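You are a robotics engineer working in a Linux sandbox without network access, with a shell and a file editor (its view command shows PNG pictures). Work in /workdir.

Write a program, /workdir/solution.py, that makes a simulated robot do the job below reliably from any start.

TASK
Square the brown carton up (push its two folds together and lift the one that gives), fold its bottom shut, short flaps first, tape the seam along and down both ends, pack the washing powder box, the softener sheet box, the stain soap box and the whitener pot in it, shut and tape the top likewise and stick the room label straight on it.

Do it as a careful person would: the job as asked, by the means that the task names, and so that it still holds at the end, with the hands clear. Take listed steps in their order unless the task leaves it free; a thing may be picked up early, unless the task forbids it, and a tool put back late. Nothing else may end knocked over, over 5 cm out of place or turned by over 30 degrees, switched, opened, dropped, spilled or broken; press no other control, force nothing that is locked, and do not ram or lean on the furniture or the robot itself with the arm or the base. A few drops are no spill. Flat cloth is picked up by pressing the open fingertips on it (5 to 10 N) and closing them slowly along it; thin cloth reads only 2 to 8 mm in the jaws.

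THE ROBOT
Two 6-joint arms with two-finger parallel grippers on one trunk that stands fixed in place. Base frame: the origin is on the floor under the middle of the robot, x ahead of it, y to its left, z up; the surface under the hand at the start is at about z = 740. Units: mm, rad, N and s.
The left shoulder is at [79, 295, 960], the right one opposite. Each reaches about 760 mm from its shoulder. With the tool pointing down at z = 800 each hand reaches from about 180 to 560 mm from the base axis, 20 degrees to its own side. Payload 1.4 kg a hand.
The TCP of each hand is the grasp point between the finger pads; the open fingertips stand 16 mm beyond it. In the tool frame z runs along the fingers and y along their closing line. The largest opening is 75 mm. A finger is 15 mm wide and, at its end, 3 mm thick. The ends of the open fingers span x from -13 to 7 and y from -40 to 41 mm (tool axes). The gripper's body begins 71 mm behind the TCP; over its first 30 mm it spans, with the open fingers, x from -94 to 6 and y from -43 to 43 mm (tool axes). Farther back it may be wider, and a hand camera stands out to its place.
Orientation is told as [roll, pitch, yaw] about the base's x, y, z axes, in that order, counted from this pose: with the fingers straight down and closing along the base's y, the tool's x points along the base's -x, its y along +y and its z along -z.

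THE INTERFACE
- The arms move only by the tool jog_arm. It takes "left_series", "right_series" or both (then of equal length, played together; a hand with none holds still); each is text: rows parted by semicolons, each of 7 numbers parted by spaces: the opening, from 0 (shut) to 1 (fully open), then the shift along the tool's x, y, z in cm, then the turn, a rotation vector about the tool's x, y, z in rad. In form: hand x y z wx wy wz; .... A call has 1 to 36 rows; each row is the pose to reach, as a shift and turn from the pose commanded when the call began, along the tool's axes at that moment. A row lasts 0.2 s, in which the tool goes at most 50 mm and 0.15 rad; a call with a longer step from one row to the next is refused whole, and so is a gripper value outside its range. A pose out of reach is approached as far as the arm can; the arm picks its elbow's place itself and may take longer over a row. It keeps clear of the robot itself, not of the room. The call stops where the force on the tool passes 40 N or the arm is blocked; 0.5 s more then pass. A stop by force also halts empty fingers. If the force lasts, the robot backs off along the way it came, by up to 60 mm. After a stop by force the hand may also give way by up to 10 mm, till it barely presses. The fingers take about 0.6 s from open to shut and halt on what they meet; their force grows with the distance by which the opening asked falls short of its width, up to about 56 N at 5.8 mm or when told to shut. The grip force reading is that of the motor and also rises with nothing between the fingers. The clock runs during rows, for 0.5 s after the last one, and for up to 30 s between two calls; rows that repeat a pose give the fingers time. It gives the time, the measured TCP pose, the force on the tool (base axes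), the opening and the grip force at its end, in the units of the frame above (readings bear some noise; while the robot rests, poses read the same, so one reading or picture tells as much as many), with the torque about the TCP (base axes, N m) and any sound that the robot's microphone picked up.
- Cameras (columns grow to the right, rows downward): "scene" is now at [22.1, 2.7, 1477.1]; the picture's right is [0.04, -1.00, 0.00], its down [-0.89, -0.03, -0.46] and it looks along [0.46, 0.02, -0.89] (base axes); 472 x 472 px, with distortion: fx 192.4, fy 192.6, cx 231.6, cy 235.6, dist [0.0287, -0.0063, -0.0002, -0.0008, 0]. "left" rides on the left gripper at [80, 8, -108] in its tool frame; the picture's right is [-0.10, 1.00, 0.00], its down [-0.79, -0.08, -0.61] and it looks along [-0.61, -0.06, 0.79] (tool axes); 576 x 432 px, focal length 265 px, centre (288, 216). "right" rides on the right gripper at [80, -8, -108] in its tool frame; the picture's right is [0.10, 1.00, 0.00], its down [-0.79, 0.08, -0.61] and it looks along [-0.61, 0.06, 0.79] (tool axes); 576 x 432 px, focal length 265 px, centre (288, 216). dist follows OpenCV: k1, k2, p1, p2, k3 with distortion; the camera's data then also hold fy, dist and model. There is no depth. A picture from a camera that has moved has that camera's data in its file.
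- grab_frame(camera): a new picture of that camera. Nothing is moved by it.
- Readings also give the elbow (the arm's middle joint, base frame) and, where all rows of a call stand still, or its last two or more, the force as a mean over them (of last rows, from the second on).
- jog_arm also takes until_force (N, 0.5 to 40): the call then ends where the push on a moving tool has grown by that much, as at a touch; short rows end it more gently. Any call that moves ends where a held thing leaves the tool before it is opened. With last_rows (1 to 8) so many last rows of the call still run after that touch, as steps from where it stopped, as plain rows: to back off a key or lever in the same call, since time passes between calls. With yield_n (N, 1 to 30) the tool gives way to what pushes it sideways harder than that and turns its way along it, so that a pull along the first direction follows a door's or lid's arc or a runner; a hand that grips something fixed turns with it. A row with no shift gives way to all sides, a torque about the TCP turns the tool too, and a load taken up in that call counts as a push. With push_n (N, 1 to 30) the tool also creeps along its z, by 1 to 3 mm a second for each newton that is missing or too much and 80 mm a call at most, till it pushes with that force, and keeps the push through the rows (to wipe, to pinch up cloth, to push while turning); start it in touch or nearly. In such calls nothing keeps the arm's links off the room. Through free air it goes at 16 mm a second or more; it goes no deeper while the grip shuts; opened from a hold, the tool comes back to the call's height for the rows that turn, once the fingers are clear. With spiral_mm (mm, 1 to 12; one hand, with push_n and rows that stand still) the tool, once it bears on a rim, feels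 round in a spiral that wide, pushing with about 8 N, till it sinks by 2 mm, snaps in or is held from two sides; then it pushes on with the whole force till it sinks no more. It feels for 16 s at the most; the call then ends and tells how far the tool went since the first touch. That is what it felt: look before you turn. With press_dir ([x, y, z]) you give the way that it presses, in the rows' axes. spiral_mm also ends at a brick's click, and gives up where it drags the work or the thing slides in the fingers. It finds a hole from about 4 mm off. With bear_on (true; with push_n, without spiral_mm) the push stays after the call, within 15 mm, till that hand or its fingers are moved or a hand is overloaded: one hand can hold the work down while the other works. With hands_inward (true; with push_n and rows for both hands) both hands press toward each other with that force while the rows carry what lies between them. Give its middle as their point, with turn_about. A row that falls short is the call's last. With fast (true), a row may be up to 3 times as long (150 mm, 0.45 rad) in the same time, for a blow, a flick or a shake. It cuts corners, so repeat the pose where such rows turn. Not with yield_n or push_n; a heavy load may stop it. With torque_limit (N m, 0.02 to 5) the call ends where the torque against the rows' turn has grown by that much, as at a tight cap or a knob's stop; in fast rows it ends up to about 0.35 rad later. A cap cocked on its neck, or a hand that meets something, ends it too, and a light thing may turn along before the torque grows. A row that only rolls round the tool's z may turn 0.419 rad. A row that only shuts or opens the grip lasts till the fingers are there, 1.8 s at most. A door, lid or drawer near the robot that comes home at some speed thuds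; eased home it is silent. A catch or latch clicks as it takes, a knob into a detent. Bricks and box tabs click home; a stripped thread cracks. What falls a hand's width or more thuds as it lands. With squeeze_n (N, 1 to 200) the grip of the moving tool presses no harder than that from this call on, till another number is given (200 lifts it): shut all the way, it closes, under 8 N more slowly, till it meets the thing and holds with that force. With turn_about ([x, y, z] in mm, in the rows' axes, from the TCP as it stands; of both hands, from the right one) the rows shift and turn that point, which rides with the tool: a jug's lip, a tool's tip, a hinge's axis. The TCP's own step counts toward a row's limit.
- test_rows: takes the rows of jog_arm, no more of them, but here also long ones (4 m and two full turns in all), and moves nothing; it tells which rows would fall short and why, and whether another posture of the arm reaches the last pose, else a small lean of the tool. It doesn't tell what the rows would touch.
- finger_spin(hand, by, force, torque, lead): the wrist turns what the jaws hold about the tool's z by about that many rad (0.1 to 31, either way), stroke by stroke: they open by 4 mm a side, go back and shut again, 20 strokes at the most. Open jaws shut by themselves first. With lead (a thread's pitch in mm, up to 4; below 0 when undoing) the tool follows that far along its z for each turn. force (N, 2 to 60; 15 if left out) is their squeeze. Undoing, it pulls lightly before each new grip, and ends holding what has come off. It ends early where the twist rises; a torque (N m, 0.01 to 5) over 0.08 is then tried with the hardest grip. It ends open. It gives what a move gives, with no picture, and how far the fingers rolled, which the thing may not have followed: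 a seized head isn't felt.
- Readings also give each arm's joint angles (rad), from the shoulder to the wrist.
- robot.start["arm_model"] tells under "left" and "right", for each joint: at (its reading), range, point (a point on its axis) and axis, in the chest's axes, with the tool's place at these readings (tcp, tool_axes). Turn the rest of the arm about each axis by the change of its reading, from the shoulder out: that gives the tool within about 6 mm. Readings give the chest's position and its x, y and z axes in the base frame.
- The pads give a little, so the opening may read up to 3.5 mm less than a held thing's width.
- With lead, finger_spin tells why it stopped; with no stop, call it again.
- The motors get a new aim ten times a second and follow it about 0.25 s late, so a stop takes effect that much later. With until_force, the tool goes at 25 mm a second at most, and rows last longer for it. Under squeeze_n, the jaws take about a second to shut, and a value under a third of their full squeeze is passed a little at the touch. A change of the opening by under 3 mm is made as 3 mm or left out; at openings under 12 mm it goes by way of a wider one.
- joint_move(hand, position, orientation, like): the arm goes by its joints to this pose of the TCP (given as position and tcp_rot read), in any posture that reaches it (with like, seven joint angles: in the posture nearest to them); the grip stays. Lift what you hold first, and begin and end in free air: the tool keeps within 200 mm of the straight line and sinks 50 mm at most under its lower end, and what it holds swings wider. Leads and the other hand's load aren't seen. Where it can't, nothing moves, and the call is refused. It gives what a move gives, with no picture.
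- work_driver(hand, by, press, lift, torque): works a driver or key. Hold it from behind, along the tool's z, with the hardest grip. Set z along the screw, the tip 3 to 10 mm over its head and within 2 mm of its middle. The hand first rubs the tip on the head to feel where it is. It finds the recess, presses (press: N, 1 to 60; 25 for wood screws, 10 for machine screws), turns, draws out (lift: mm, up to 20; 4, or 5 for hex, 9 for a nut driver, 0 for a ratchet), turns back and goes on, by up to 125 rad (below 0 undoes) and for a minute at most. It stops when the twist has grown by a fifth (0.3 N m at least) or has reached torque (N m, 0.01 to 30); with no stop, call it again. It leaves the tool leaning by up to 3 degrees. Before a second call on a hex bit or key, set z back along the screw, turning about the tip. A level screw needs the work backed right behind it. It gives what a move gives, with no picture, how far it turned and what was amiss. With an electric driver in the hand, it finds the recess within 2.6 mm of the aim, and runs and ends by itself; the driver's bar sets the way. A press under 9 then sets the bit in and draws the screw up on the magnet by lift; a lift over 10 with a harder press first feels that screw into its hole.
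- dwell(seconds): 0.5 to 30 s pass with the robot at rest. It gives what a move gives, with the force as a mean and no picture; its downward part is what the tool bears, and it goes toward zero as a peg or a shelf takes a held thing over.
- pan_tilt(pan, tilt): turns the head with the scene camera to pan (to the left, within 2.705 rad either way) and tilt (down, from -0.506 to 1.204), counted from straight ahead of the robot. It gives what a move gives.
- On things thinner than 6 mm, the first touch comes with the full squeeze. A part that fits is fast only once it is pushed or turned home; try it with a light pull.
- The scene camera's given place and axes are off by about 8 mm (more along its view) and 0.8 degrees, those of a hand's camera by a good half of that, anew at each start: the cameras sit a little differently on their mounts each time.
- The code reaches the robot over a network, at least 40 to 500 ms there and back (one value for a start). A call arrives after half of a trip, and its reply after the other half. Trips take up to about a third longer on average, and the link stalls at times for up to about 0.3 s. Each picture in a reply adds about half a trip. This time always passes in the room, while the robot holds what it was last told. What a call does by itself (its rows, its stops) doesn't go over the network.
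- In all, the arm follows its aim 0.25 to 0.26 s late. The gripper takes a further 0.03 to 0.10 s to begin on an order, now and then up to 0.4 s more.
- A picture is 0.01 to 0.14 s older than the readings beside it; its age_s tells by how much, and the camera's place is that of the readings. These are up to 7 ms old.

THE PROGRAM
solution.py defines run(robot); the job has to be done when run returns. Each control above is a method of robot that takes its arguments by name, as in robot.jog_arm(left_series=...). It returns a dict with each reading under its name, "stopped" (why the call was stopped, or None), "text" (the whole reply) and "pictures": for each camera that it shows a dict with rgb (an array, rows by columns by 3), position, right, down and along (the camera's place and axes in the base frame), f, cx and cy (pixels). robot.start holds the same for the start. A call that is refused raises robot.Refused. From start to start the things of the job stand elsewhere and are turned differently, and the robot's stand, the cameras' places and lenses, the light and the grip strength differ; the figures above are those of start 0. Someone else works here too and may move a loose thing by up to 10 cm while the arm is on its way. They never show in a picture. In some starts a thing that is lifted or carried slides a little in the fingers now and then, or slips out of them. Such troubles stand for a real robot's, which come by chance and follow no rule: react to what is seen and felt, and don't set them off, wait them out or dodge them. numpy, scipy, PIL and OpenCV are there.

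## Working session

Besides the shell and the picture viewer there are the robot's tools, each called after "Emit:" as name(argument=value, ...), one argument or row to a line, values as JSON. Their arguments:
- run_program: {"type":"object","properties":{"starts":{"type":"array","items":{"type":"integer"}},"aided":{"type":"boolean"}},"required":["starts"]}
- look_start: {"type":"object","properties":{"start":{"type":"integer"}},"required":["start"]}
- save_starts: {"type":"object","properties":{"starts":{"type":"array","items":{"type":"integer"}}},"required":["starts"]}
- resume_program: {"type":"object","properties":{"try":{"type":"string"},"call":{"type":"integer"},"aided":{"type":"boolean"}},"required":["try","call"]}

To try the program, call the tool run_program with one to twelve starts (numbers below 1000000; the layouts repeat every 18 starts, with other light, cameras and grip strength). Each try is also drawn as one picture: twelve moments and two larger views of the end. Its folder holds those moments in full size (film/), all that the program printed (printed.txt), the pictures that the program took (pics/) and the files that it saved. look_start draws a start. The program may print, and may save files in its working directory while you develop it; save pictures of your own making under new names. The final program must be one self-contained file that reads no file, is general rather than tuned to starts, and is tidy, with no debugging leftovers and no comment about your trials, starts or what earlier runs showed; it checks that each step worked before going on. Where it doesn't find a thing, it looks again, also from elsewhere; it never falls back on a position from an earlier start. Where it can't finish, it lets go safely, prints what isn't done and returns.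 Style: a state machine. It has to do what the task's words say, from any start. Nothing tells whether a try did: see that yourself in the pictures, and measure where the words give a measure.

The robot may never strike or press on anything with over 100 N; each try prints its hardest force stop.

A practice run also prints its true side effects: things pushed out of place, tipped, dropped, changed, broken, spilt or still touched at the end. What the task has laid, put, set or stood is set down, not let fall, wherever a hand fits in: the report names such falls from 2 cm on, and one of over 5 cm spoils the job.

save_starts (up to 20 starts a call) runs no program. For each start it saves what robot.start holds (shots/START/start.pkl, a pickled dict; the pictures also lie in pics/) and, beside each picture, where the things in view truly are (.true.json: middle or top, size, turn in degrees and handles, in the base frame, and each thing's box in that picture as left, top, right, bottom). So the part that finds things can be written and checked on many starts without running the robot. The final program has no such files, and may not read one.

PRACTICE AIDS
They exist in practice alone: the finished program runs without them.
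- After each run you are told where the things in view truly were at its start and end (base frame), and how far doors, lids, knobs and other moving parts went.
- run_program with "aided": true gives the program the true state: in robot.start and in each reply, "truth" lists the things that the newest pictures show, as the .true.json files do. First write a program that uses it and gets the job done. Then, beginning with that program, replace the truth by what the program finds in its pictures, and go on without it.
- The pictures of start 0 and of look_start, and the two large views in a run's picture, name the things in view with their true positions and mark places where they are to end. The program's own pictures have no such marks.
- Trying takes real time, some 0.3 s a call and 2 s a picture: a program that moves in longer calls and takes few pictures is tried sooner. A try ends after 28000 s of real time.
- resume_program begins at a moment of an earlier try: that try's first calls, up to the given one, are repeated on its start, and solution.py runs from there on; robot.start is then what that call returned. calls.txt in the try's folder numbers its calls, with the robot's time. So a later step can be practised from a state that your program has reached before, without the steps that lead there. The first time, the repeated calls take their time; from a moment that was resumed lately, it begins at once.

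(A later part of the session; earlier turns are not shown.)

```bash
cd /workdir; cat src/e_tape.py; cat src/y_recover.py
```

```text
    # ------------------------------------------------------------ the tape gun

    def see_gun(self, views, guess, spread):
        fit = fit_outlines(lambda x: gun_scene(views, lying_gun(*x)), guess, spread,
                           (5, 3, 3) if views[0].from_above else (30, 20, 12, 8, 5, 3))
        return fit.x if fit.good(0.2, 18) else None

    def spot_gun(self, view):
        """Where the gun lies on its side in a picture: x, y and yaw, or None."""
        guesses = []
        for points in view.patches(ORANGE, GUN_LEVEL + 24, 3000)[:3]:
            hub = (points.min(0) + points.max(0)) / 2
            guesses += [np.r_[(hub - rz(yaw) @ HUB)[:2] + (x, y), yaw]
                        for x, y, yaw in grid((-20, 0, 20), (-20, 0, 20), range(-180, 180, 10))]
        if not guesses:
            return None
        return self.see_gun([view], best_overlap(lambda x: gun_scene([view], lying_gun(*x))[:1], guesses), (15, 15, 8))

    def find_gun(self):
        self.park('right')
        return self.search('tape gun', self.spot_gun, self.right, ((380, -400), (480, -300), (330, -280)))

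    def grip_gun(self, place, grip):
        """Close the right hand on the gun's handle; gives where the gun lies."""
        rig = self.rig
        above = lying_gun(*place).carry(grip).shifted(75 * UP, gap=OPEN)
        rig.travel(self.blocks(), right=above)
        place = self.see_gun([rig.snap('right')], place, (15, 15, 6))
        if place is None:
            raise Trouble('the tape gun is not where it was')
        aim = replace(lying_gun(*place).carry(grip), gap=60)
        rig.move(pace=25, hold=0, right=aim.shifted(25 * UP))
        rig.follow(2, right=[aim])
        rig.move(rows=4, right=replace(self.right.aim, gap=PINCH))
        if not 18 < self.right.width < 27:
            raise Trouble('the right hand missed the handle')
        return place

    def let_go_of_gun(self):
        self.right.carry()
        self.hold = None
        aim = replace(self.right.now(), gap=60)
        self.rig.move(rows=3, hold=0, right=aim)
        self.rig.move(pace=25, right=aim.shifted(100 * UP))

    def drag_gun(self, place, goal):
        """Slide and turn the gun on the table."""
        place = self.grip_gun(place, DRAG_GRIP)
        if self.gun_home is None:
            self.gun_home = place
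        grip = lying_gun(*place).inverse().carry(replace(self.right.now(), gap=PINCH))
        way = [lying_gun(*(place + (goal - place) * t)).carry(grip) for t in np.linspace(0, 1, 9)[1:]]
        self.rig.move(pace=20, hold=0, right=way)
        self.rig.follow(2, right=way[-1:])
        self.let_go_of_gun()

    def see_hold(self, lifted=True):
        """Find how the gun sits in the right hand: how deep while it lies flat, how it has turned when lifted."""
        view, hand = self.rig.snap('right'), self.right.now()
        before = self.hold if lifted else WORK_GRIP.inverse()

        def slid(x):
            turn = from_rotvec(np.radians(x[3:]))
            return before.carry(Aim(HANDLE - turn @ HANDLE + x[:3], turn))

        fit = fit_outlines(lambda x: gun_scene([view], hand.carry(slid(x))), np.zeros(6),
                           (4, 1, 0.7, 1, 2.5, 2) if lifted else (10, 1, 6, 1, 0.4, 2), (45, 30, 20, 12, 8, 5, 3))
        if not fit.good(0.3, 15):
            raise Trouble('the gun sits badly in the hand')
        self.hold = hold = slid(fit.x)
        self.right.carry(hold.p + GUN_POINTS @ hold.R.T, GUN_WEIGHT, hold.at(20 * EX), hold.at(ROLLER))

    def off_feeder(self, place, overhang=0):
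        """How far the gun, lying at a place, is from the label's feeder."""
        if self.label is None:
            return 100
        gun = lying_gun(*place)
        return feeder_block(lying_label(*self.label), overhang).distance(gun.p + GUN_POINTS @ gun.R.T).min()

    def lifting_room(self, place):
        return min(self.off_feeder(place, 30) - 10,
                   self.right.room(lying_gun(*place).carry(WORK_GRIP), self.rig.fixed))

    def rest_for_gun(self, home):
        """A place to which the gun can be slid, turned so that the wrist can roll it round the carton."""
        wish = np.clip(home[:2], (330, -470), (390, np.clip(self.opening_place(0)[1] - 365, -470, -430)))

        def turned(x, y, more):
            return vec(x, y, heading(vec(x - 80, y + 245)) + 85 + more)

        def cost(option):
            place = turned(*option)
            way = min(self.off_feeder(home + (place - home) * t) for t in (0.1, 0.2, 0.35, 0.5, 0.7))
            lacks = vec(min(25, self.off_feeder(home)) - way, 32 - self.lifting_room(place),
                        22 - self.right.room(lying_gun(*place).carry(DRAG_GRIP), self.rig.fixed))
            return norm(place[:2] - wish) + abs(option[2]) + 8 * np.maximum(lacks, 0).sum()

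        return turned(*min(grid(range(270, 400, 20), range(-510, -360, 20), (-12, 0, 12)), key=cost))

    def slide_gun_aside(self):
        """Make room for opening the carton."""
        place = self.find_gun()
        if self.gun_home is None:
            self.gun_rest = self.rest_for_gun(place)
        self.drag_gun(place, self.gun_rest)
        return self.survey

    def take_gun(self):
        """Pick up the gun, after sliding it to where that can be done."""
        rig = self.rig
        place = self.find_gun()
        self.look_at_carton(4)
        if self.lifting_room(place) < 20:
            self.drag_gun(place, self.gun_rest)
            place = self.gun_rest
        self.grip_gun(place, WORK_GRIP)
        self.see_hold(lifted=False)
        rig.move(pace=20, right=self.right.aim.shifted(110 * UP))
        self.check_gun()
        return self.tape_far_end

    def check_gun(self):
        if self.right.width < 15:
            self.right.carry()
            raise Trouble('the gun slipped out of the hand')

    def lay_gun_down(self):
        rig = self.rig
        self.check_gun()
        aim = replace(lying_gun(*self.gun_rest).carry(self.hold.inverse()), gap=PINCH)
        rig.travel(self.blocks(), right=aim.shifted(100 * UP))
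        rig.move(pace=20, hold=0, right=aim.shifted(20 * UP))
        rig.move(rows=4, right=replace(aim, load=np.r_[-5 * UP, 0, 0, 0]))
        self.let_go_of_gun()
        return self.after_taping

    def taping(self):
        return 'taping its top' if self.packed else 'taping its bottom'

    def after_taping(self):
        if self.taping() in self.to_do:
            return self.take_gun
        return self.return_gun if self.packed else self.tip_over

    def return_gun(self):
        """Slide the gun back to its place, or as near to it as the feeder and the robot leave room."""
        def cost(by):
            place = self.gun_home + by
            lacks = vec(24 - self.off_feeder(place),
                        22 - self.right.room(lying_gun(*place).carry(DRAG_GRIP), self.rig.fixed))
            return norm(by) + 4 * np.maximum(lacks, 0).sum()

        self.drag_gun(self.find_gun(), self.gun_home + min(grid(range(-18, 19, 6), (-8, 0, 8), (-8, 0, 8)), key=cost))
        return self.straighten_carton

    # ------------------------------------------------------------ taping

    def roller_at(self, place, push=np.zeros(3), tilt=None):
        """The gun with its roller's axis at a place given from the middle of the seam."""
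        carton, (x, _, z) = self.carton, place
        if tilt is None:
            tilt = np.interp(x, (-124, -100, 50, 110, 124), (36, 39, 70, 76, 82)) + max(0, -z) / 10 * (x > 0)
        R, push = carton.R @ ry(tilt) @ rx(90), carton.R @ push
        lever = R @ (ROLLER - HANDLE)
        self.give = np.cross(np.cross(lever, push), lever) / 1000 / GRIP_STIFFNESS
        return put(carton.at(*(place + LID * UP + self.roller_shift)) + self.give, R @ self.hold.R.T, PINCH, push,
                   self.hold.at(ROLLER))

    def roller_now(self):
        place = self.right.now().at(self.hold.at(ROLLER)) - self.give
        return (place - self.carton.centre) @ self.carton.R - LID * UP - self.roller_shift

    def steer(self, place, push=np.zeros(3), tilt=None, rows=2):
        """One step with the gun, while the left hand takes up its push along the seam."""
        beside, rips = dict(left=self.brace(-0.8 * push[0])) if self.brace else {}, self.rig.heard['rip']
        self.rig.track(rows, True, beside, right=self.roller_at(place, push, tilt))
        self.check_gun()
        now = self.roller_now()
        if self.rig.heard['rip'] > rips:
            self.laid = now
        return now

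    def hover(self, *places):
        """Take the roller through the air."""
        for place in places:
            now = self.steer(vec(*place))
        for _ in range(2):
            if norm(now - places[-1]) > 5:
                now = self.steer(vec(*places[-1]))

    def press_on(self, place, inward):
        self.steer(place, 2.5 * inward)
        self.laid = self.steer(place, TAPE_PRESS * inward, rows=3)
        return self.laid

    def ease(self, back):
        """Take the load off the roller where it is."""
        self.right.extra = np.zeros(3)
        return self.steer(self.roller_now() + 3 * back, rows=5)

    def roll(self, end, inward):
        """Roll tape on up to the end.

        The tape is heard as it goes down; where it is not, the roller is off the seam. Where it tears, a new piece
        is begun, which does not matter at the very start.
        """
        way, sidesteps = np.cross(EY, inward), [10, -20, 30, -40]
        left = (end - self.roller_now()) @ way
        for _ in range(40):
            left = max(0, left - (22 if left > 45 else 11))
            stuck = self.laid
            now = self.steer(end - left * way, TAPE_PRESS * inward + 1.2 * way)
            torn = self.rig.heard.pop('snap', 0) and min(now[2], stuck[2]) > -45
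            if (now - end) @ inward > 25:
                return now
            if torn or (now - self.laid) @ way > 29:
                if not sidesteps:
                    raise Trouble('the tape does not stick')
                left = (end - stuck) @ way
                self.ease(-way)
                self.roller_shift[1] += sidesteps.pop(0) * (not torn)
                self.hover(end - left * way - 7 * inward)
                self.press_on(end - left * way, inward)
            elif (now - end) @ way > -4:
                return now
        raise Trouble('the roller does not get on')

    def sight_past_gun(self):
        view, gun = self.rig.snap('scene'), self.right.now().carry(self.hold)
        view.hide([gun.p + GUN_POINTS @ gun.R.T], 3)
        carton, fit = self.see_carton([view], self.carton, (8, 2, 1, 0.01))
        if fit.good(0.4):
            self.carton = carton

    def astride(self, z, gap=38, down=0, ahead=0):
        """The left fingers on both long flaps at the near end. Low down, the camera has to clear the robot."""
        carton = self.carton
        x, turn, dip = (-68, 35, 58) if self.packed else (-78, 0, 52)
        return put(carton.at(x, 0, LID + z), pointing(carton.yaw - turn, dip), gap / cos(turn),
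                   carton.R @ vec(ahead, 0, -down))

    def behind(self, z, down=0, ahead=0):
        """The left fingers on the seam at the far end."""
        carton = self.carton
        return put(carton.at(70, 0, LID + z), pointing(carton.yaw - 75, 50), CLOSED, carton.R @ vec(ahead, 0, -down))

    def tape_far_end(self):
        """Hold the long flaps shut and roll tape up the far end."""
        rig, self.roller_shift, self.brace = self.rig, np.zeros(3), None
        rig.travel(self.blocks(), right=self.roller_at(vec(70, 0, 75)))
        self.see_hold()
        rig.travel(self.blocks(), left=self.astride(80, 60))
        rig.follow(1, left=[self.astride(*station) for station in ((45, 60), (30, 56, 4), (15, 44, 9), (0, 38, 15))],
                   pressing=True)
        self.carton = replace(self.carton, upper=(90, 90, 90, 90))
        rig.move(hold=0, right=[self.roller_at(vec(END + 24, 0, 30), tilt=74), self.roller_at(vec(END + 24, 0, -20))])
        depth = 48 if self.packed else 54
        self.hover((END + 18, 0, 4 - depth), (END + 10, 0, 4 - depth))
        rig.heard.clear()
        self.brace = lambda ahead: self.astride(0, 38, 15, ahead)
        self.press_on(vec(END, 0, -depth), -EX)
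        self.roller_shift[0] += np.clip(self.roll(vec(END, 0, -13), -EX)[0] - END, -15, 15)
        self.ease(-UP)
        self.brace = None
        return self.tape_seam

    def tape_seam(self):
        """Roll the tape along the seam, while the left hand changes over to behind the gun."""
        rig = self.rig
        self.hover((END + 5, 0, 2), (END, 0, 18), (100, 0, 19))
        self.roller_shift[2] += np.clip(self.press_on(vec(100, 0, 12), -UP)[2] - 12, -15, 15)
        self.roll(vec(78 if self.packed else 50, 0, 12), -UP)
        rig.move(rows=3, left=[self.astride(0), self.astride(35)])
        rig.move(left=self.astride(45).shifted(190 * EY))
        self.stand_back('left')
        self.roller_shift[2] += self.roll(vec(-66, 0, 12), -UP)[2] - 12
        self.sight_past_gun()
        rig.travel(self.blocks(), left=self.behind(50))
        rig.follow(1, left=[self.behind(15), self.behind(0, 15)], pressing=True)
        now = self.roll(vec(-98, 0, 12), -UP)
        self.roller_shift[2] += np.clip(now[2] - 12, -6, 6)
        return self.tape_near_end

    def tape_near_end(self):
        """Roll the tape down the near end, and tip the gun forward to cut it."""
        rig = self.rig
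        if self.ease(EX)[2] > 0:
            self.hover((-END + 8, 0, 18), (-END - 8, 0, 8), (-END - 9, 0, -28))
        else:
            self.hover((-END - 9, 0, -28))
        self.brace = lambda ahead: self.behind(0, 15, ahead)
        self.press_on(vec(-END, 0, -30), EX)
        self.roll(vec(-END, 0, -38), EX)
        low = -50 if self.packed else -54
        for z, tilt in ((-46, 36), (low, 36), *((low, tilt) for tilt in range(39, 75, 5))):
            self.steer(vec(-END, 0, z), TAPE_PRESS * EX, tilt)
            if rig.heard['snap']:
                break
        self.right.extra = np.zeros(3)
        self.steer(vec(-END - 3, 0, -50), tilt=tilt, rows=4)
        self.brace = None
        rig.move(hold=0, right=[self.roller_at(vec(-END - 18, 0, -40), tilt=60),
                                self.roller_at(vec(-END - 18, 0, 45), tilt=65)])
        rig.move(left=[self.behind(0), self.behind(60)])
        self.stand_back('left')
        if not rig.heard['snap']:
            raise Trouble('the tape was not cut')
        self.finish(self.taping())
        return self.lay_gun_down

    # ------------------------------------------------------------ trouble

    def advance(self, step):
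        """Do a step and give the next one. After trouble, that is one from which the job can be taken up again."""
        try:
            return step()
        except (Trouble, ValueError, cv2.error) as trouble:
            print(f'{step.__name__}: {trouble}')
        self.tries[step.__name__] += 1
        hopeless = self.tries[step.__name__] > TRIES
        if step == self.give_up:
            return None if hopeless else step
        if step == self.back_off:
            return self.give_up if hopeless else step
        self.resume = self.give_up if hopeless else self.remedy(step)
        return self.back_off

    def remedy(self, step):
        """The step to go on with after this one went wrong."""
        if self.left.taken_at:
            return self.stow_good
        if self.right.taken_at:
            return self.lay_gun_down if step not in (self.take_label, self.stick_label) else self.stick_label
        remedies = {
            self.survey: (self.calibrate, self.place_flat, self.open_carton),
            self.hang_tube: (self.stand_up, self.square_up),
            self.hold_long_flap: (self.fold_short_flaps, self.fold_long_flaps, self.fold_short_top_flaps,
                                  self.fold_right_top_flap, self.hold_right_top_flap),
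            self.hold_right_top_flap if self.packed else self.fold_long_flaps: (self.hold_long_flap,
                                                                                self.fold_left_top_flap),
            self.after_taping: (self.tape_far_end, self.tape_seam, self.tape_near_end, self.lay_gun_down),
            self.check_turn: (self.tip_over, self.turn_upright),
            self.tip_over: (self.check_turn,),
            self.hold_far_flap: (self.bend_near_flap_out,),
            self.check_good: (self.pick_good, self.stow_good),
            self.press_label: (self.take_label, self.stick_label)}
        return next((remedy for remedy, steps in remedies.items() if step in steps), step)

    def draw_back(self, *arms):
        """Stop pushing, let go of all but what is carried, and lift the hands as far as they have room."""
        self.rig.move(rows=4, **{arm.name: replace(arm.now(), gap=arm.aim.gap if arm.taken_at or arm.aim.gap == CLOSED
                                                   else OPEN) for arm in arms})
        for arm in sorted(arms, key=lambda arm: arm.side):
            here = arm.aim
            if here.p[2] < TABLE + 260:
                ways = [[here.shifted(30 * UP), here.shifted(vec(ahead, 0, rise))]
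                        for rise in (130, 100, 70, 40) for ahead in (0, -30, 30)]
                way = max(ways, key=lambda way: min(12, arm.room(way[1], self.rig.fixed)))
                with suppress(Trouble):
                    self.rig.move(pace=25, **{arm.name: way})

    def back_off(self):
        """Take away the hands, but for those that must keep their hold for the step that follows."""
        holding = {self.take_tube: self.left, self.hang_tube: self.right}.get(self.resume)
        free = [arm for arm in self.rig.arms.values() if arm is not holding]
        self.places.clear()
        self.draw_back(*free)
        self.stand_back(*(arm.name for arm in free))
        if self.resume == self.stow_good:
            self.look_at_carton()
        return self.resume

    def give_up(self):
        """Set down what is carried where it was taken, and leave the job as it is, with the hands clear."""
        for name, arm in self.rig.arms.items():
            if arm.taken_at:
                self.rig.travel(self.blocks(), **{name: arm.taken_at.shifted(80 * UP)})
                self.rig.move(pace=20, **{name: arm.taken_at})
                arm.carry()
        self.draw_back(self.left, self.right)
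        self.park()
        return None
```

```bash
cd /workdir; ls runs/143_start89 | head -30; ls runs/143_start89/film runs/143_start89/pics | head -120
```

```text
calls.txt
ck_005_survey.pkl
ck_005_survey.sig
ck_008_calibrate.pkl
ck_008_calibrate.sig
ck_033_survey.pkl
ck_033_survey.sig
ck_036_place_flat.pkl
ck_036_place_flat.sig
ck_044_calibrate.pkl
ck_044_calibrate.sig
ck_075_survey.pkl
ck_075_survey.sig
ck_078_slide_gun_aside.pkl
ck_078_slide_gun_aside.sig
ck_091_survey.pkl
ck_091_survey.sig
ck_094_open_carton.pkl
ck_094_open_carton.sig
ck_094_place_flat.pkl
ck_094_place_flat.sig
ck_118_take_tube.pkl
ck_118_take_tube.sig
ck_123_stand_up.pkl
ck_123_stand_up.sig
ck_125_square_up.pkl
ck_125_square_up.sig
ck_135_fold_short_flaps.pkl
ck_135_fold_short_flaps.sig
ck_181_fold_long_flaps.pkl
runs/143_start89/film:
00_0s.png
01_41s.png
02_106s.png
03_177s.png
04_231s.png
05_323s.png
06_442s.png
07_518s.png
08_577s.png
09_613s.png
10_663s.png
11_705s.png

runs/143_start89/pics:
000_left.json
000_left.png
000_right.json
000_right.png
000_scene.json
000_scene.png
006_scene.json
006_scene.png
008_scene.json
008_scene.png
009_scene.json
009_scene.png
013_left.json
013_left.png
016_left.json
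016_left.png
019_left.json
019_left.png
022_left.json
022_left.png
024_left.json
024_left.png
030_right.json
030_right.png
033_right.json
033_right.png
036_right.json
036_right.png
039_right.json
039_right.png
041_right.json
041_right.png
044_scene.json
044_scene.png
046_scene.json
046_scene.png
047_scene.json
047_scene.png
057_scene.json
057_scene.png
059_left.json
059_left.png
062_left.json
062_left.png
064_left.json
064_left.png
067_left.json
067_left.png
069_left.json
069_left.png
072_left.json
072_left.png
074_left.json
074_left.png
078_right.json
078_right.png
080_right.json
080_right.png
083_right.json
083_right.png
086_right.json
086_right.png
088_right.json
088_right.png
091_right.json
091_right.png
093_right.json
093_right.png
095_scene.json
095_scene.png
097_scene.json
097_scene.png
098_scene.json
098_scene.png
100_scene.json
100_scene.png
102_right.json
102_right.png
115_scene.json
115_scene.png
116_scene.json
116_scene.png
144_scene.json
144_scene.png
152_scene.json
152_scene.png
162_scene.json
162_scene.png
211_scene.json
211_scene.png
228_scene.json
228_scene.png
230_scene.json
230_scene.png
231_scene.json
231_scene.png
233_right.json
233_right.png
239_right.json
239_right.png
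244_right.json
244_right.png
287_scene.json
287_scene.png
300_scene.json
```

```bash
cd /workdir; for d in runs/143_start*; do echo $d; grep -E "tape_far_:1857" $d/log.txt | cut -c1-190 | head -5; done
```

```text
runs/143_start72
228 tape_far_:1857 l[313,-32,963] e[-2,2,3] r0 w60 F4 mid(379,-34,864) bBf=52 fBf=52 lBf=96 lw=88 rBf=94
229 tape_far_:1857 l[311,-34,941] e[-5,2,-2] r1 w57 F7 B(379,-111,864) R(267,-38,864) bBf=64 fBf=63 lBf=96 lw=88 rBf=94
230 tape_far_:1857 l[311,-32,919] e[-7,3,-9] r2 w44 F10 B(379,-111,864) R(267,-38,864) bBf=87 fBf=86 lBf=96 lw=87 rBf=94
231 tape_far_:1857 l[310,-34,914] e[-10,2,1] r2 w39 F23 B(379,-114,864) R(267,-40,864) bBf=90 btf=2 fBf=90 lBf=96 lw=87 rBf=94
232 tape_far_:1857 l[311,-35,914] e[-12,0,1] r2 w39 F20 B(379,-114,864) R(267,-41,864) bBf=90 btf=2 fBf=90 lBf=96 lw=87 rBf=94
runs/143_start73
228 tape_far_:1857 l[305,-35,958] e[-2,4,-2] r1 w60 F9 mid(385,-42,864) y-178 t90 bBf=58 fBf=51 lBf=88 lw=88 rBf=92
229 tape_far_:1857 l[306,-40,943] e[-3,2,-4] r1 w56 F6 mid(384,-39,864) y-178 t90 bBf=65 fBf=58 lBf=88 lw=88 rBf=92
230 tape_far_:1857 l[304,-39,924] e[-5,2,-7] r1 w44 F10 mid(384,-39,864) y-178 t90 bBf=83 fBf=81 lBf=89 lw=87 rBf=92
231 tape_far_:1857 l[304,-39,914] e[-7,2,-2] r2 w38 F20 mid(384,-39,864) y-178 t90 bBf=90 fBf=90 lBf=90 lw=87 rBf=92
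232 tape_far_:1857 l[304,-40,915] e[-9,1,-2] r2 w38 F18 mid(384,-40,864) y-178 t90 bBf=90 fBf=90 lBf=90 lw=87 rBf=92
runs/143_start74
236 tape_far_:1857 l[310,-32,958] e[-1,5,-2] r1 w60 F8 mid(374,-41,864) y-177 t90 bBf=57 fBf=52 lBf=88 lw=87 rBf=93
237 tape_far_:1857 l[310,-38,941] e[-2,3,-6] r1 w57 F6 mid(375,-42,864) y-177 t90 bBf=68 fBf=57 lBf=88 lw=87 rBf=93
238 tape_far_:1857 l[308,-38,922] e[-5,3,-10] r2 w44 F9 mid(375,-42,864) y-176 t90 bBf=84 fBf=81 lBf=89 lw=87 rBf=93
239 tape_far_:1857 l[308,-38,914] e[-6,3,-2] r1 w38 F22 mid(375,-42,864) y-176 t90 bBf=90 fBf=90 lBf=90 lw=87 rBf=93
539 tape_far_:1857 l[341,11,886] e[-4,3,-3] r2 w73 F3 mid(393,-21,790) y-25 t90 bBf=90 btf=53 fBf=90 ftf=51 lBf=89 ltf=88 lw=87 rtf=89
runs/143_start75
218 tape_far_:1857 l[316,-34,956] e[-3,2,-4] r1 w60 F8 B(398,-111,864) R(286,-37,864) bBf=52 fBf=52 lBf=94 lw=89 rBf=93
219 tape_far_:1857 l[315,-36,941] e[-6,2,-6] r1 w58 F6 B(398,-111,864) R(286,-37,864) bBf=63 fBf=62 lBf=94 lw=89 rBf=93
220 tape_far_:1857 l[314,-34,919] e[-8,3,-13] r3 w44 F9 B(398,-110,864) R(286,-36,864) bBf=86 fBf=84 lBf=94 lw=89 rBf=93
221 tape_far_:1857 l[314,-36,913] e[-11,3,-5] r3 w38 F22 B(398,-112,864) R(286,-38,864) bBf=90 fBf=90 lBf=94 lw=89 rBf=95
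222 tape_far_:1857 l[315,-38,913] e[-14,0,-5] r3 w38 F19 B(398,-115,864) R(286,-41,864) bBf=90 btf=3 fBf=90 lBf=94 lw=89 rBf=96
runs/143_start77
213 tape_far_:1857 l[313,-46,955] e[-2,3,-5] r1 w60 F11 mid(397,-43,864) y-178 t90 bBf=54 fBf=52 lBf=90 lw=88 rBf=90
214 tape_far_:1857 l[311,-47,943] e[-4,3,-4] r1 w55 F7 mid(397,-42,864) y-178 t90 bBf=63 fBf=61 lBf=90 lw=88 rBf=90
215 tape_far_:1857 l[311,-47,922] e[-7,4,-10] r2 w44 F10 mid(397,-42,864) y-178 t90 bBf=84 fBf=82 lBf=90 lw=88 rBf=90
216 tape_far_:1857 l[311,-48,914] e[-9,4,-3] r2 w38 F21 mid(397,-44,864) y-178 t90 bBf=90 fBf=89 lBf=90 lw=88 rBf=90
217 tape_far_:1857 l[311,-49,915] e[-11,4,-3] r2 w38 F18 mid(397,-44,864) y-178 t90 bBf=90 fBf=89 lBf=90 lw=88 rBf=90
runs/143_start78
240 tape_far_:1857 l[306,-37,960] e[-2,4,0] r1 w60 F7 mid(387,-56,864) bBf=55 fBf=51 lBf=89 lw=88 rBf=90
241 tape_far_:1857 l[305,-42,941] e[-4,1,-4] r1 w57 F6 B(388,-133,864) R(276,-60,864) bBf=67 fBf=57 lBf=89 lw=88 rBf=90
242 tape_far_:1857 l[303,-41,921] e[-8,1,-9] r2 w44 F9 B(388,-133,864) R(276,-60,864) bBf=85 fBf=81 lBf=89 lw=87 rBf=90
243 tape_far_:1857 l[303,-41,913] e[-11,0,-2] r2 w38 F21 B(388,-135,864) R(276,-62,864) bBf=90 fBf=90 lBf=90 lw=87 rBf=90
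244 tape_far_:1857 l[304,-42,913] e[-14,-1,-2] r3 w38 F21 B(388,-136,864) R(276,-63,864) bBf=90 btf=2 fBf=90 lBf=90 lw=87 rBf=90
runs/143_start82
220 tape_far_:1857 l[310,-23,958] e[-1,4,-2] r1 w60 F4 mid(387,-50,864) y178 t90 bBf=57 fBf=52 lBf=95 lw=87 rBf=95
221 tape_far_:1857 l[307,-29,941] e[-4,0,-5] r1 w56 F8 mid(386,-47,864) y177 t90 bBf=67 fBf=58 lBf=95 lw=87 rBf=95
222 tape_far_:1857 l[306,-26,922] e[-7,2,-9] r2 w44 F10 mid(386,-47,864) y177 t90 bBf=84 fBf=81 lBf=92 lw=87 rBf=93
223 tape_far_:1857 l[305,-27,914] e[-11,1,-2] r2 w38 F21 mid(385,-49,864) y177 t90 bBf=90 fBf=90 lBf=91 lw=87 rBf=93
224 tape_far_:1857 l[306,-29,914] e[-13,-1,-2] r3 w38 F18 mid(385,-51,864) y177 t90 bBf=90 fBf=90 lBf=91 lw=87 rBf=93
runs/143_start85
230 tape_far_:1857 l[316,-39,959] e[-1,1,-1] r0 w60 F6 mid(395,-33,864) bBf=52 fBf=52 lBf=90 lw=88 rBf=91
231 tape_far_:1857 l[314,-38,941] e[-4,3,-4] r1 w57 F6 B(398,-110,864) R(283,-40,864) bBf=64 fBf=63 lBf=90 lw=88 rBf=91
232 tape_far_:1857 l[313,-39,922] e[-6,3,-9] r2 w44 F10 B(397,-110,864) R(283,-40,864) bBf=84 fBf=83 lBf=90 lw=88 rBf=91
233 tape_far_:1857 l[313,-40,915] e[-9,3,-1] r2 w38 F21 B(397,-112,864) R(283,-42,864) bBf=90 fBf=90 lBf=90 lw=88 rBf=91
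234 tape_far_:1857 l[313,-42,915] e[-11,0,-1] r2 w38 F17 B(398,-113,864) R(284,-44,864) bBf=90 btf=3 fBf=90 lBf=90 lw=88 rBf=91
runs/143_start86
222 tape_far_:1857 l[312,-38,956] e[-1,2,-4] r1 w60 F9 mid(396,-36,864) y-176 t90 bBf=55 fBf=52 lBf=96 lw=87 rBf=90
223 tape_far_:1857 l[311,-42,944] e[-3,-1,-4] r1 w56 F6 mid(395,-36,864) y-176 t90 bBf=62 fBf=61 lBf=96 lw=87 rBf=90
224 tape_far_:1857 l[309,-40,924] e[-6,0,-8] r2 w44 F9 mid(395,-36,864) y-176 t90 bBf=82 fBf=80 lBf=96 lw=87 rBf=90
225 tape_far_:1857 l[308,-40,914] e[-9,0,-4] r2 w38 F20 mid(395,-37,864) y-176 t90 bBf=90 fBf=90 lBf=96 lw=87 rBf=90
226 tape_far_:1857 l[309,-40,914] e[-11,-1,-3] r3 w38 F17 mid(395,-38,864) y-176 t90 bBf=90 fBf=90 lBf=96 lw=87 rBf=90
runs/143_start87
217 tape_far_:1857 l[318,-35,959] e[-2,4,-1] r1 w60 F9 mid(390,-37,864) y-176 t90 bBf=53 fBf=51 lBf=90 lw=88 rBf=89
218 tape_far_:1857 l[318,-39,941] e[-3,2,-4] r1 w56 F6 mid(390,-37,864) y-176 t90 bBf=65 fBf=62 lBf=90 lw=88 rBf=89
219 tape_far_:1857 l[317,-39,922] e[-6,2,-9] r2 w44 F10 mid(390,-37,864) y-176 t90 bBf=85 fBf=84 lBf=90 lw=87 rBf=89
220 tape_far_:1857 l[315,-40,914] e[-9,1,-1] r2 w38 F21 mid(390,-39,864) y-176 t90 bBf=90 fBf=90 lBf=90 lw=87 rBf=90
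221 tape_far_:1857 l[316,-40,914] e[-11,0,-2] r2 w38 F22 mid(390,-39,864) y-176 t90 bBf=90 fBf=90 lBf=90 lw=87 rBf=90
runs/143_start88
216 tape_far_:1857 l[313,-37,957] e[-1,2,-3] r1 w60 F8 B(390,-112,864) R(276,-41,864) bBf=52 fBf=51 lBf=91 lw=88 rBf=92
217 tape_far_:1857 l[313,-38,942] e[-2,2,-5] r1 w57 F5 B(390,-112,864) R(276,-41,864) bBf=63 fBf=61 lBf=91 lw=88 rBf=92
218 tape_far_:1857 l[312,-38,922] e[-4,3,-10] r2 w44 F9 B(390,-112,864) R(276,-41,864) bBf=83 fBf=82 lBf=91 lw=88 rBf=92
219 tape_far_:1857 l[311,-38,914] e[-7,3,-3] r1 w38 F20 B(390,-112,864) R(276,-42,864) bBf=90 fBf=90 lBf=91 lw=88 rBf=92
220 tape_far_:1857 l[311,-40,914] e[-9,1,-3] r2 w38 F17 B(390,-114,864) R(276,-43,864) bBf=90 fBf=90 lBf=91 lw=88 rBf=92
runs/143_start89
215 tape_far_:1857 l[312,-24,962] e[-3,5,2] r1 w60 F6 mid(392,-52,864) bBf=55 fBf=52 lBf=89 lw=87 rBf=92
216 tape_far_:1857 l[309,-23,934] e[-7,8,-10] r3 w57 F5 B(388,-135,864) R(278,-61,864) bBf=78 fBf=53 lBf=89 lw=87 rBf=92
217 tape_far_:1857 l[307,-24,929] e[-12,11,0] r3 w44 F18 B(390,-142,864) R(277,-70,864) bBf=51 fBf=55 lBf=89 lw=87 rBf=92
218 tape_far_:1857 l[305,-23,923] e[-19,15,9] r4 w40 F29 mid(389,-64,864) bBf=51 fBf=52 lBf=88 lw=87 rBf=92
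219 tape_far_:1857 l[311,-25,924] e[-18,16,10] r6 w40 F26 B(392,-144,864) R(281,-70,864) bBf=51 fBf=55 lBf=88 lw=87 rBf=92
```

```bash
cd /workdir; cat src/g_pack.py; cat runs/143_start82/marks.txt; echo; cat runs/143_start82/printed.txt | tail -20
```

```text
    # ------------------------------------------------------------ packing

    def look_into_carton(self):
        """Find the open carton as the left hand sees it."""
        rig = self.rig
        rig.travel(self.blocks(), left=rig.looking(self.left, self.carton.at(-30, 0, 50), tool(0, -15, -25), 330))
        views = [rig.snap('left'), rig.snap('scene')]
        carton, fit = self.see_carton(views, self.carton, (15, 15, 6, 0.01),
                                      grid((-30, 0, 30), (-30, 0, 30), (-10, 0, 10), [0]), [NEAR])
        if not fit.good(0.3):
            raise Trouble('the open carton is not as it should be')
        self.carton = carton
        return views

    def see_good(self, view, good):
        """Where a good lies in a picture: x, y and yaw, or None."""
        def scene(x):
            pose = good.lying(*x[:3]).shifted(x[3] * UP)
            if good.round:
                return [(view, placed(prism(good.top(), 10), pose.p, pose.R), good.colour)]
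            return [(view, placed([good.top()], pose.p, pose.R), (PRINTED, good.colour))]

        best, guess = 0.3, None
        for points in view.patches(good.colour, TABLE + good.size[2], 250, 0.35)[:3]:
            places = good.lying(*points.mean(0)[:2], 0).p + grid(range(-60, 61, 5), range(-60, 61, 5), [0])
            for yaw in range(-90, 90, 180 if good.round else 10):
                likeness = good.likeness(view, places, yaw)
                if likeness.max() > best:
                    best, guess = likeness.max(), np.r_[places[likeness.argmax(), :2], yaw, 0]
        if guess is None:
            return None
        if view.from_above:
            return fit_outlines(scene, guess, (5, 5, 5, 0.01), (3, 3)).x[:3]
        fit = fit_outlines(scene, guess, (6, 6, 5, 5), (8, 5, 4, 3))
        return fit.x[:3] if fit.good(0.3, 10) else None

    def find_good(self, good):
        """Find a good, and note where the others that are left lie."""
        def see(view):
            self.places.update({other: self.see_good(view, other) for other in GOODS[len(self.packed):]
                                if self.places.get(other) is None})
            return self.places[good]

        self.park('left')
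        self.places.clear()
        self.search(good.name, see, self.left, ((380, 330), (560, 300), (420, 120)))

    def grip_for(self, good, place):
        """The hold across a good that the arm reaches and that leans most nearly as it must in the carton."""
        blocks = self.rig.fixed + [TABLE_TOP, replace(self.carton, upper=(0, 0, 0, 0)).bulk()]
        others = [replace(panel, half=panel.half + 6) for panel in self.carton.panels()]
        for other, spot in self.places.items():
            if other not in (good, *self.packed) and spot is not None:
                pose = other.lying(*spot)
                others.append(Block(pose.p, pose.R, vec(*other.size) / 2))
        tips = good.lying(*place).at(UP * (good.size[2] / 2 - (22 if good.round else 16)))
        options = []
        for turn, lean, roll in grid(range(0, 360, 20 if good.round else 180), range(-47, 29, 5), (0, -8, 8, -13, 13)):
            Y = rz(place[2] + turn)
            aim = put(tips + Y @ EX * (good.size[0] - good.size[1]) / 5, Y @ tool(roll, lean),
                      min(OPEN, good.size[1] + 22))
            options.append((abs(lean - PACK_LEAN) + 2 * abs(roll) + abs(wrap(place[2] + turn + 20)) / 30, aim))
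        options.sort(key=lambda option: option[0])
        for berth in (24, 13):
            for _, aim in options:
                if (self.left.room(aim, blocks) > 4 and self.left.room(aim.shifted(25 * UP), blocks + others) > 4
                        and self.left.room(aim.shifted(70 * UP), blocks + others) > 4
                        and PLATFORM.distance(np.vstack(self.left.hand_parts(aim))).min() > berth):
                    return aim
        raise Trouble(f'the {good.name} is out of reach')

    def pick_good(self):
        """Take the next good from where it lies."""
        rig, good = self.rig, GOODS[len(self.packed)]
        if self.places.get(good) is None:
            self.find_good(good)
        for _ in range(3):
            guess = self.places[good]
            aim = self.grip_for(good, guess)
            aside = (0, 25, -25)[self.tries['pick_good'] % 3]
            looks = [aim.shifted(rise * UP + aim.R @ vec(back, aside, -25), gap=OPEN)
                     for rise, back in ((70, 22), (85, 10), (100, 0))]
            rig.travel(self.blocks(), left=max(looks, key=lambda look: min(20, self.left.room(look, rig.fixed))))
            place = self.places[good] = self.see_good(rig.snap('left'), good)
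            if place is None:
                raise Trouble(f'the {good.name} is not where it was')
            if norm(place[:2] - guess[:2]) < 25 and abs(wrap(place[2] - guess[2], 180)) < 20:
                break
        aim = self.grip_for(good, place)
        rig.move(pace=25, hold=0, left=aim.shifted(35 * UP))
        rig.follow(left=[aim.shifted(25 * UP), aim])
        if self.left.now().p[2] > aim.p[2] + 13:
            raise Trouble(f'a finger came down on the {good.name}')
        rig.follow(1, left=[aim])
        rig.grip(self.left, GOODS_SQUEEZE)
        hand, pose = self.left.now(), good.lying(*place)
        ahead = np.cross(hand.R[:, 1], UP)
        self.good_hold = hold = hand.inverse().carry(Aim(pose.p, frame(np.cross(ahead, hand.R[:, 1]), ahead)))
        hold.p[1] = 0
        self.left.carry(hold.p + good.corners() @ hold.R.T, 1.0, hold.p)
        self.places[good] = None
        self.check_holding(good)
        rig.move(pace=20, left=self.left.aim.shifted(70 * UP))
        self.check_holding(good)
        return self.stow_good

    def check_holding(self, good):
        if abs(self.left.width - good.size[1] + 1) > 6:
            self.left.carry()
            raise Trouble(f'the {good.name} is not in the hand')

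    def stow_good(self):
        """Put the good into the carton: two lie side by side out of the far flap's way, and two on them."""
        rig, good, hold = self.rig, GOODS[len(self.packed)], self.good_hold
        carton, (aside, under) = self.carton, good.seat
        lean = np.clip(np.degrees(np.arcsin(hold.R[0, 2])), -12 - under / 6, -7)

        def over(rise, gap=PINCH, press=0):
            high = ramp(rise + under, 90, 225)
            R = carton.R @ rx(np.sign(aside) * 12) @ tool(0, lean + (-30 - lean) * high)
            foot = carton.at(-14 - 23 * high, aside * (1 - 0.6 * ramp(rise, 45, 100)),
                             under + rise - FLOOR)
            depth = (R @ hold.p)[2] - (self.left.carried @ R.T)[:, 2].min()
            return put(foot + depth * UP, R, gap, -press * UP, hold.p)

        rig.travel(self.blocks(), left=over(225 - under))
        self.check_holding(good)
        rig.move(pace=25, hold=0, left=[over(160 - under), over(100)])
        rig.follow(1, left=[over(70), over(45)])
        rig.follow(left=[over(22, press=0.5), over(8, press=1), over(0, press=3)], rows=3, pressing=True)
        self.check_holding(good)
        way_out = [over(rise, good.size[1] + 9) for rise in (0, 45, 100, 160 - under, 225 - under)]
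        self.left.carry()
        rig.move(rows=3, left=replace(self.left.now(), gap=way_out[0].gap))
        rig.move(pace=25, hold=0, left=way_out[1:])
        return self.check_good

    def check_good(self):
        """Count the good as packed if its colour shows in the carton's mouth."""
        good, area = GOODS[len(self.packed)], 0
        for view in self.look_into_carton():
            mouth = placed([oblong(-LONG / 2, -SHORT / 2, LONG / 2, SHORT / 2, LID + 16)], self.carton.centre,
                           self.carton.R)
            pixels = view.share(good.colour)[view.paint(mouth) > view.hidden] > 0.42
            area += pixels.sum() * (view.depth(self.carton.centre) / view.focal[0]) ** 2
        if area > 1200:
            self.packed.append(good)
        if len(self.packed) < len(GOODS):
            return self.pick_good
        self.finish('packing the four goods')
        return self.hold_far_flap

    # ------------------------------------------------------------ shutting the top

    def fold_short_top_flaps(self):
        """The goods leave no room to crease the near flap, which therefore springs back part of the way."""
        self.fold_near_flap(FOLD_FROM_OUTSIDE)
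        self.fold_far_flap()
        self.leave_short_flaps(58)
        return self.fold_right_top_flap

    def fold_right_top_flap(self):
        """Fold one long flap, while the left hand keeps the near flap down and the carton in its place."""
        rig = self.rig

        def over(up, force=0):
            return put(self.carton.flap_point(LEFT, 0, up, -62), self.carton.R @ tool(0, -8), 64, -force * UP)

        way = self.on_long_flap('right', LONG_FOLD)
        rig.travel([LOW_THINGS] + self.carton.panels(), left=over(100), right=way.pop(0))
        rig.move(pace=25, hold=0, left=over(50))
        rig.follow(1, left=[over(30), over(12, 3), over(-5, 4)])
        self.pinch_flap(self.left)
        self.work_against(self.left, way, patience=1)
        self.work_against(self.left, self.on_long_flap('right', LONG_HOLDING), pressing=True)
        free = self.left.now().shifted(self.carton.R @ vec(0, 8, 3), gap=26)
        rig.move(rows=3, hold=0, gliding=True, left=free)
        rig.move(pace=25, hold=0, left=free.shifted(105 * UP))
        self.carton = replace(self.carton, upper=(90, 90, 90, 0))
        return self.fold_left_top_flap

    def hold_right_top_flap(self):
        """Press the right long flap down again."""
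        self.look_at_carton()
        way = self.on_long_flap('right', ((30, 90, 0), (38, 62, 0), (44, 42, 1), (48, 26, 2), (48, 14, 3)))
        self.rig.travel([LOW_THINGS] + self.carton.panels(), right=way.pop(0))
        self.rig.follow(1, right=way)
        if self.right.now().at(TIP)[2] > way[-1].at(TIP)[2] + 15:
            raise Trouble('the right long flap does not go down')
        self.rig.follow(pressing=True, right=self.on_long_flap('right', LONG_HOLDING))
        return self.fold_left_top_flap

    def fold_left_top_flap(self):
        """Fold the other long flap, while the right hand presses on the first one."""
        way = self.on_long_flap('left', LONG_FOLD)
        self.rig.travel([LOW_THINGS] + self.carton.panels(), left=way.pop(0))
        self.work_against(self.right, way, patience=1, repeats=1)
        return self.leave_long_flaps()
get_ready@0 survey@5 calibrate@8 survey@34 place_flat@37 calibrate@46 survey@77 slide_gun_aside@80 survey@94 place_flat@97 open_carton@97 take_tube@121 stand_up@126 square_up@128 fold_short_flaps@138 fold_long_flaps@186 take_gun@202 tape_far_end@214 tape_seam@236 tape_near_end@278 lay_gun_down@295 after_taping@301 tip_over@301 check_turn@321 turn_upright@322 bend_near_flap_out@329 pick_good@347 stow_good@359 check_good@368 pick_good@371 stow_good@380 check_good@389 pick_good@392 back_off@400 check_good@404 pick_good@407 back_off@410 check_good@414 pick_good@417 back_off@420 check_good@424 pick_good@427 back_off@430 check_good@434 pick_good@437 back_off@440 check_good@444 pick_good@447 back_off@450 check_good@453 pick_good@456 back_off@459 give_up@463
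pick_good: the stain soap box is not in the hand
pick_good: the stain soap box is out of reach
pick_good: the stain soap box is out of reach
pick_good: the stain soap box is out of reach
pick_good: the stain soap box is out of reach
pick_good: the stain soap box is out of reach
pick_good: the stain soap box is out of reach
back_off@459 give_up@463 end@467 clock 1051 real 1303 F(430,53,790) y-20 t90  TODO 4
```

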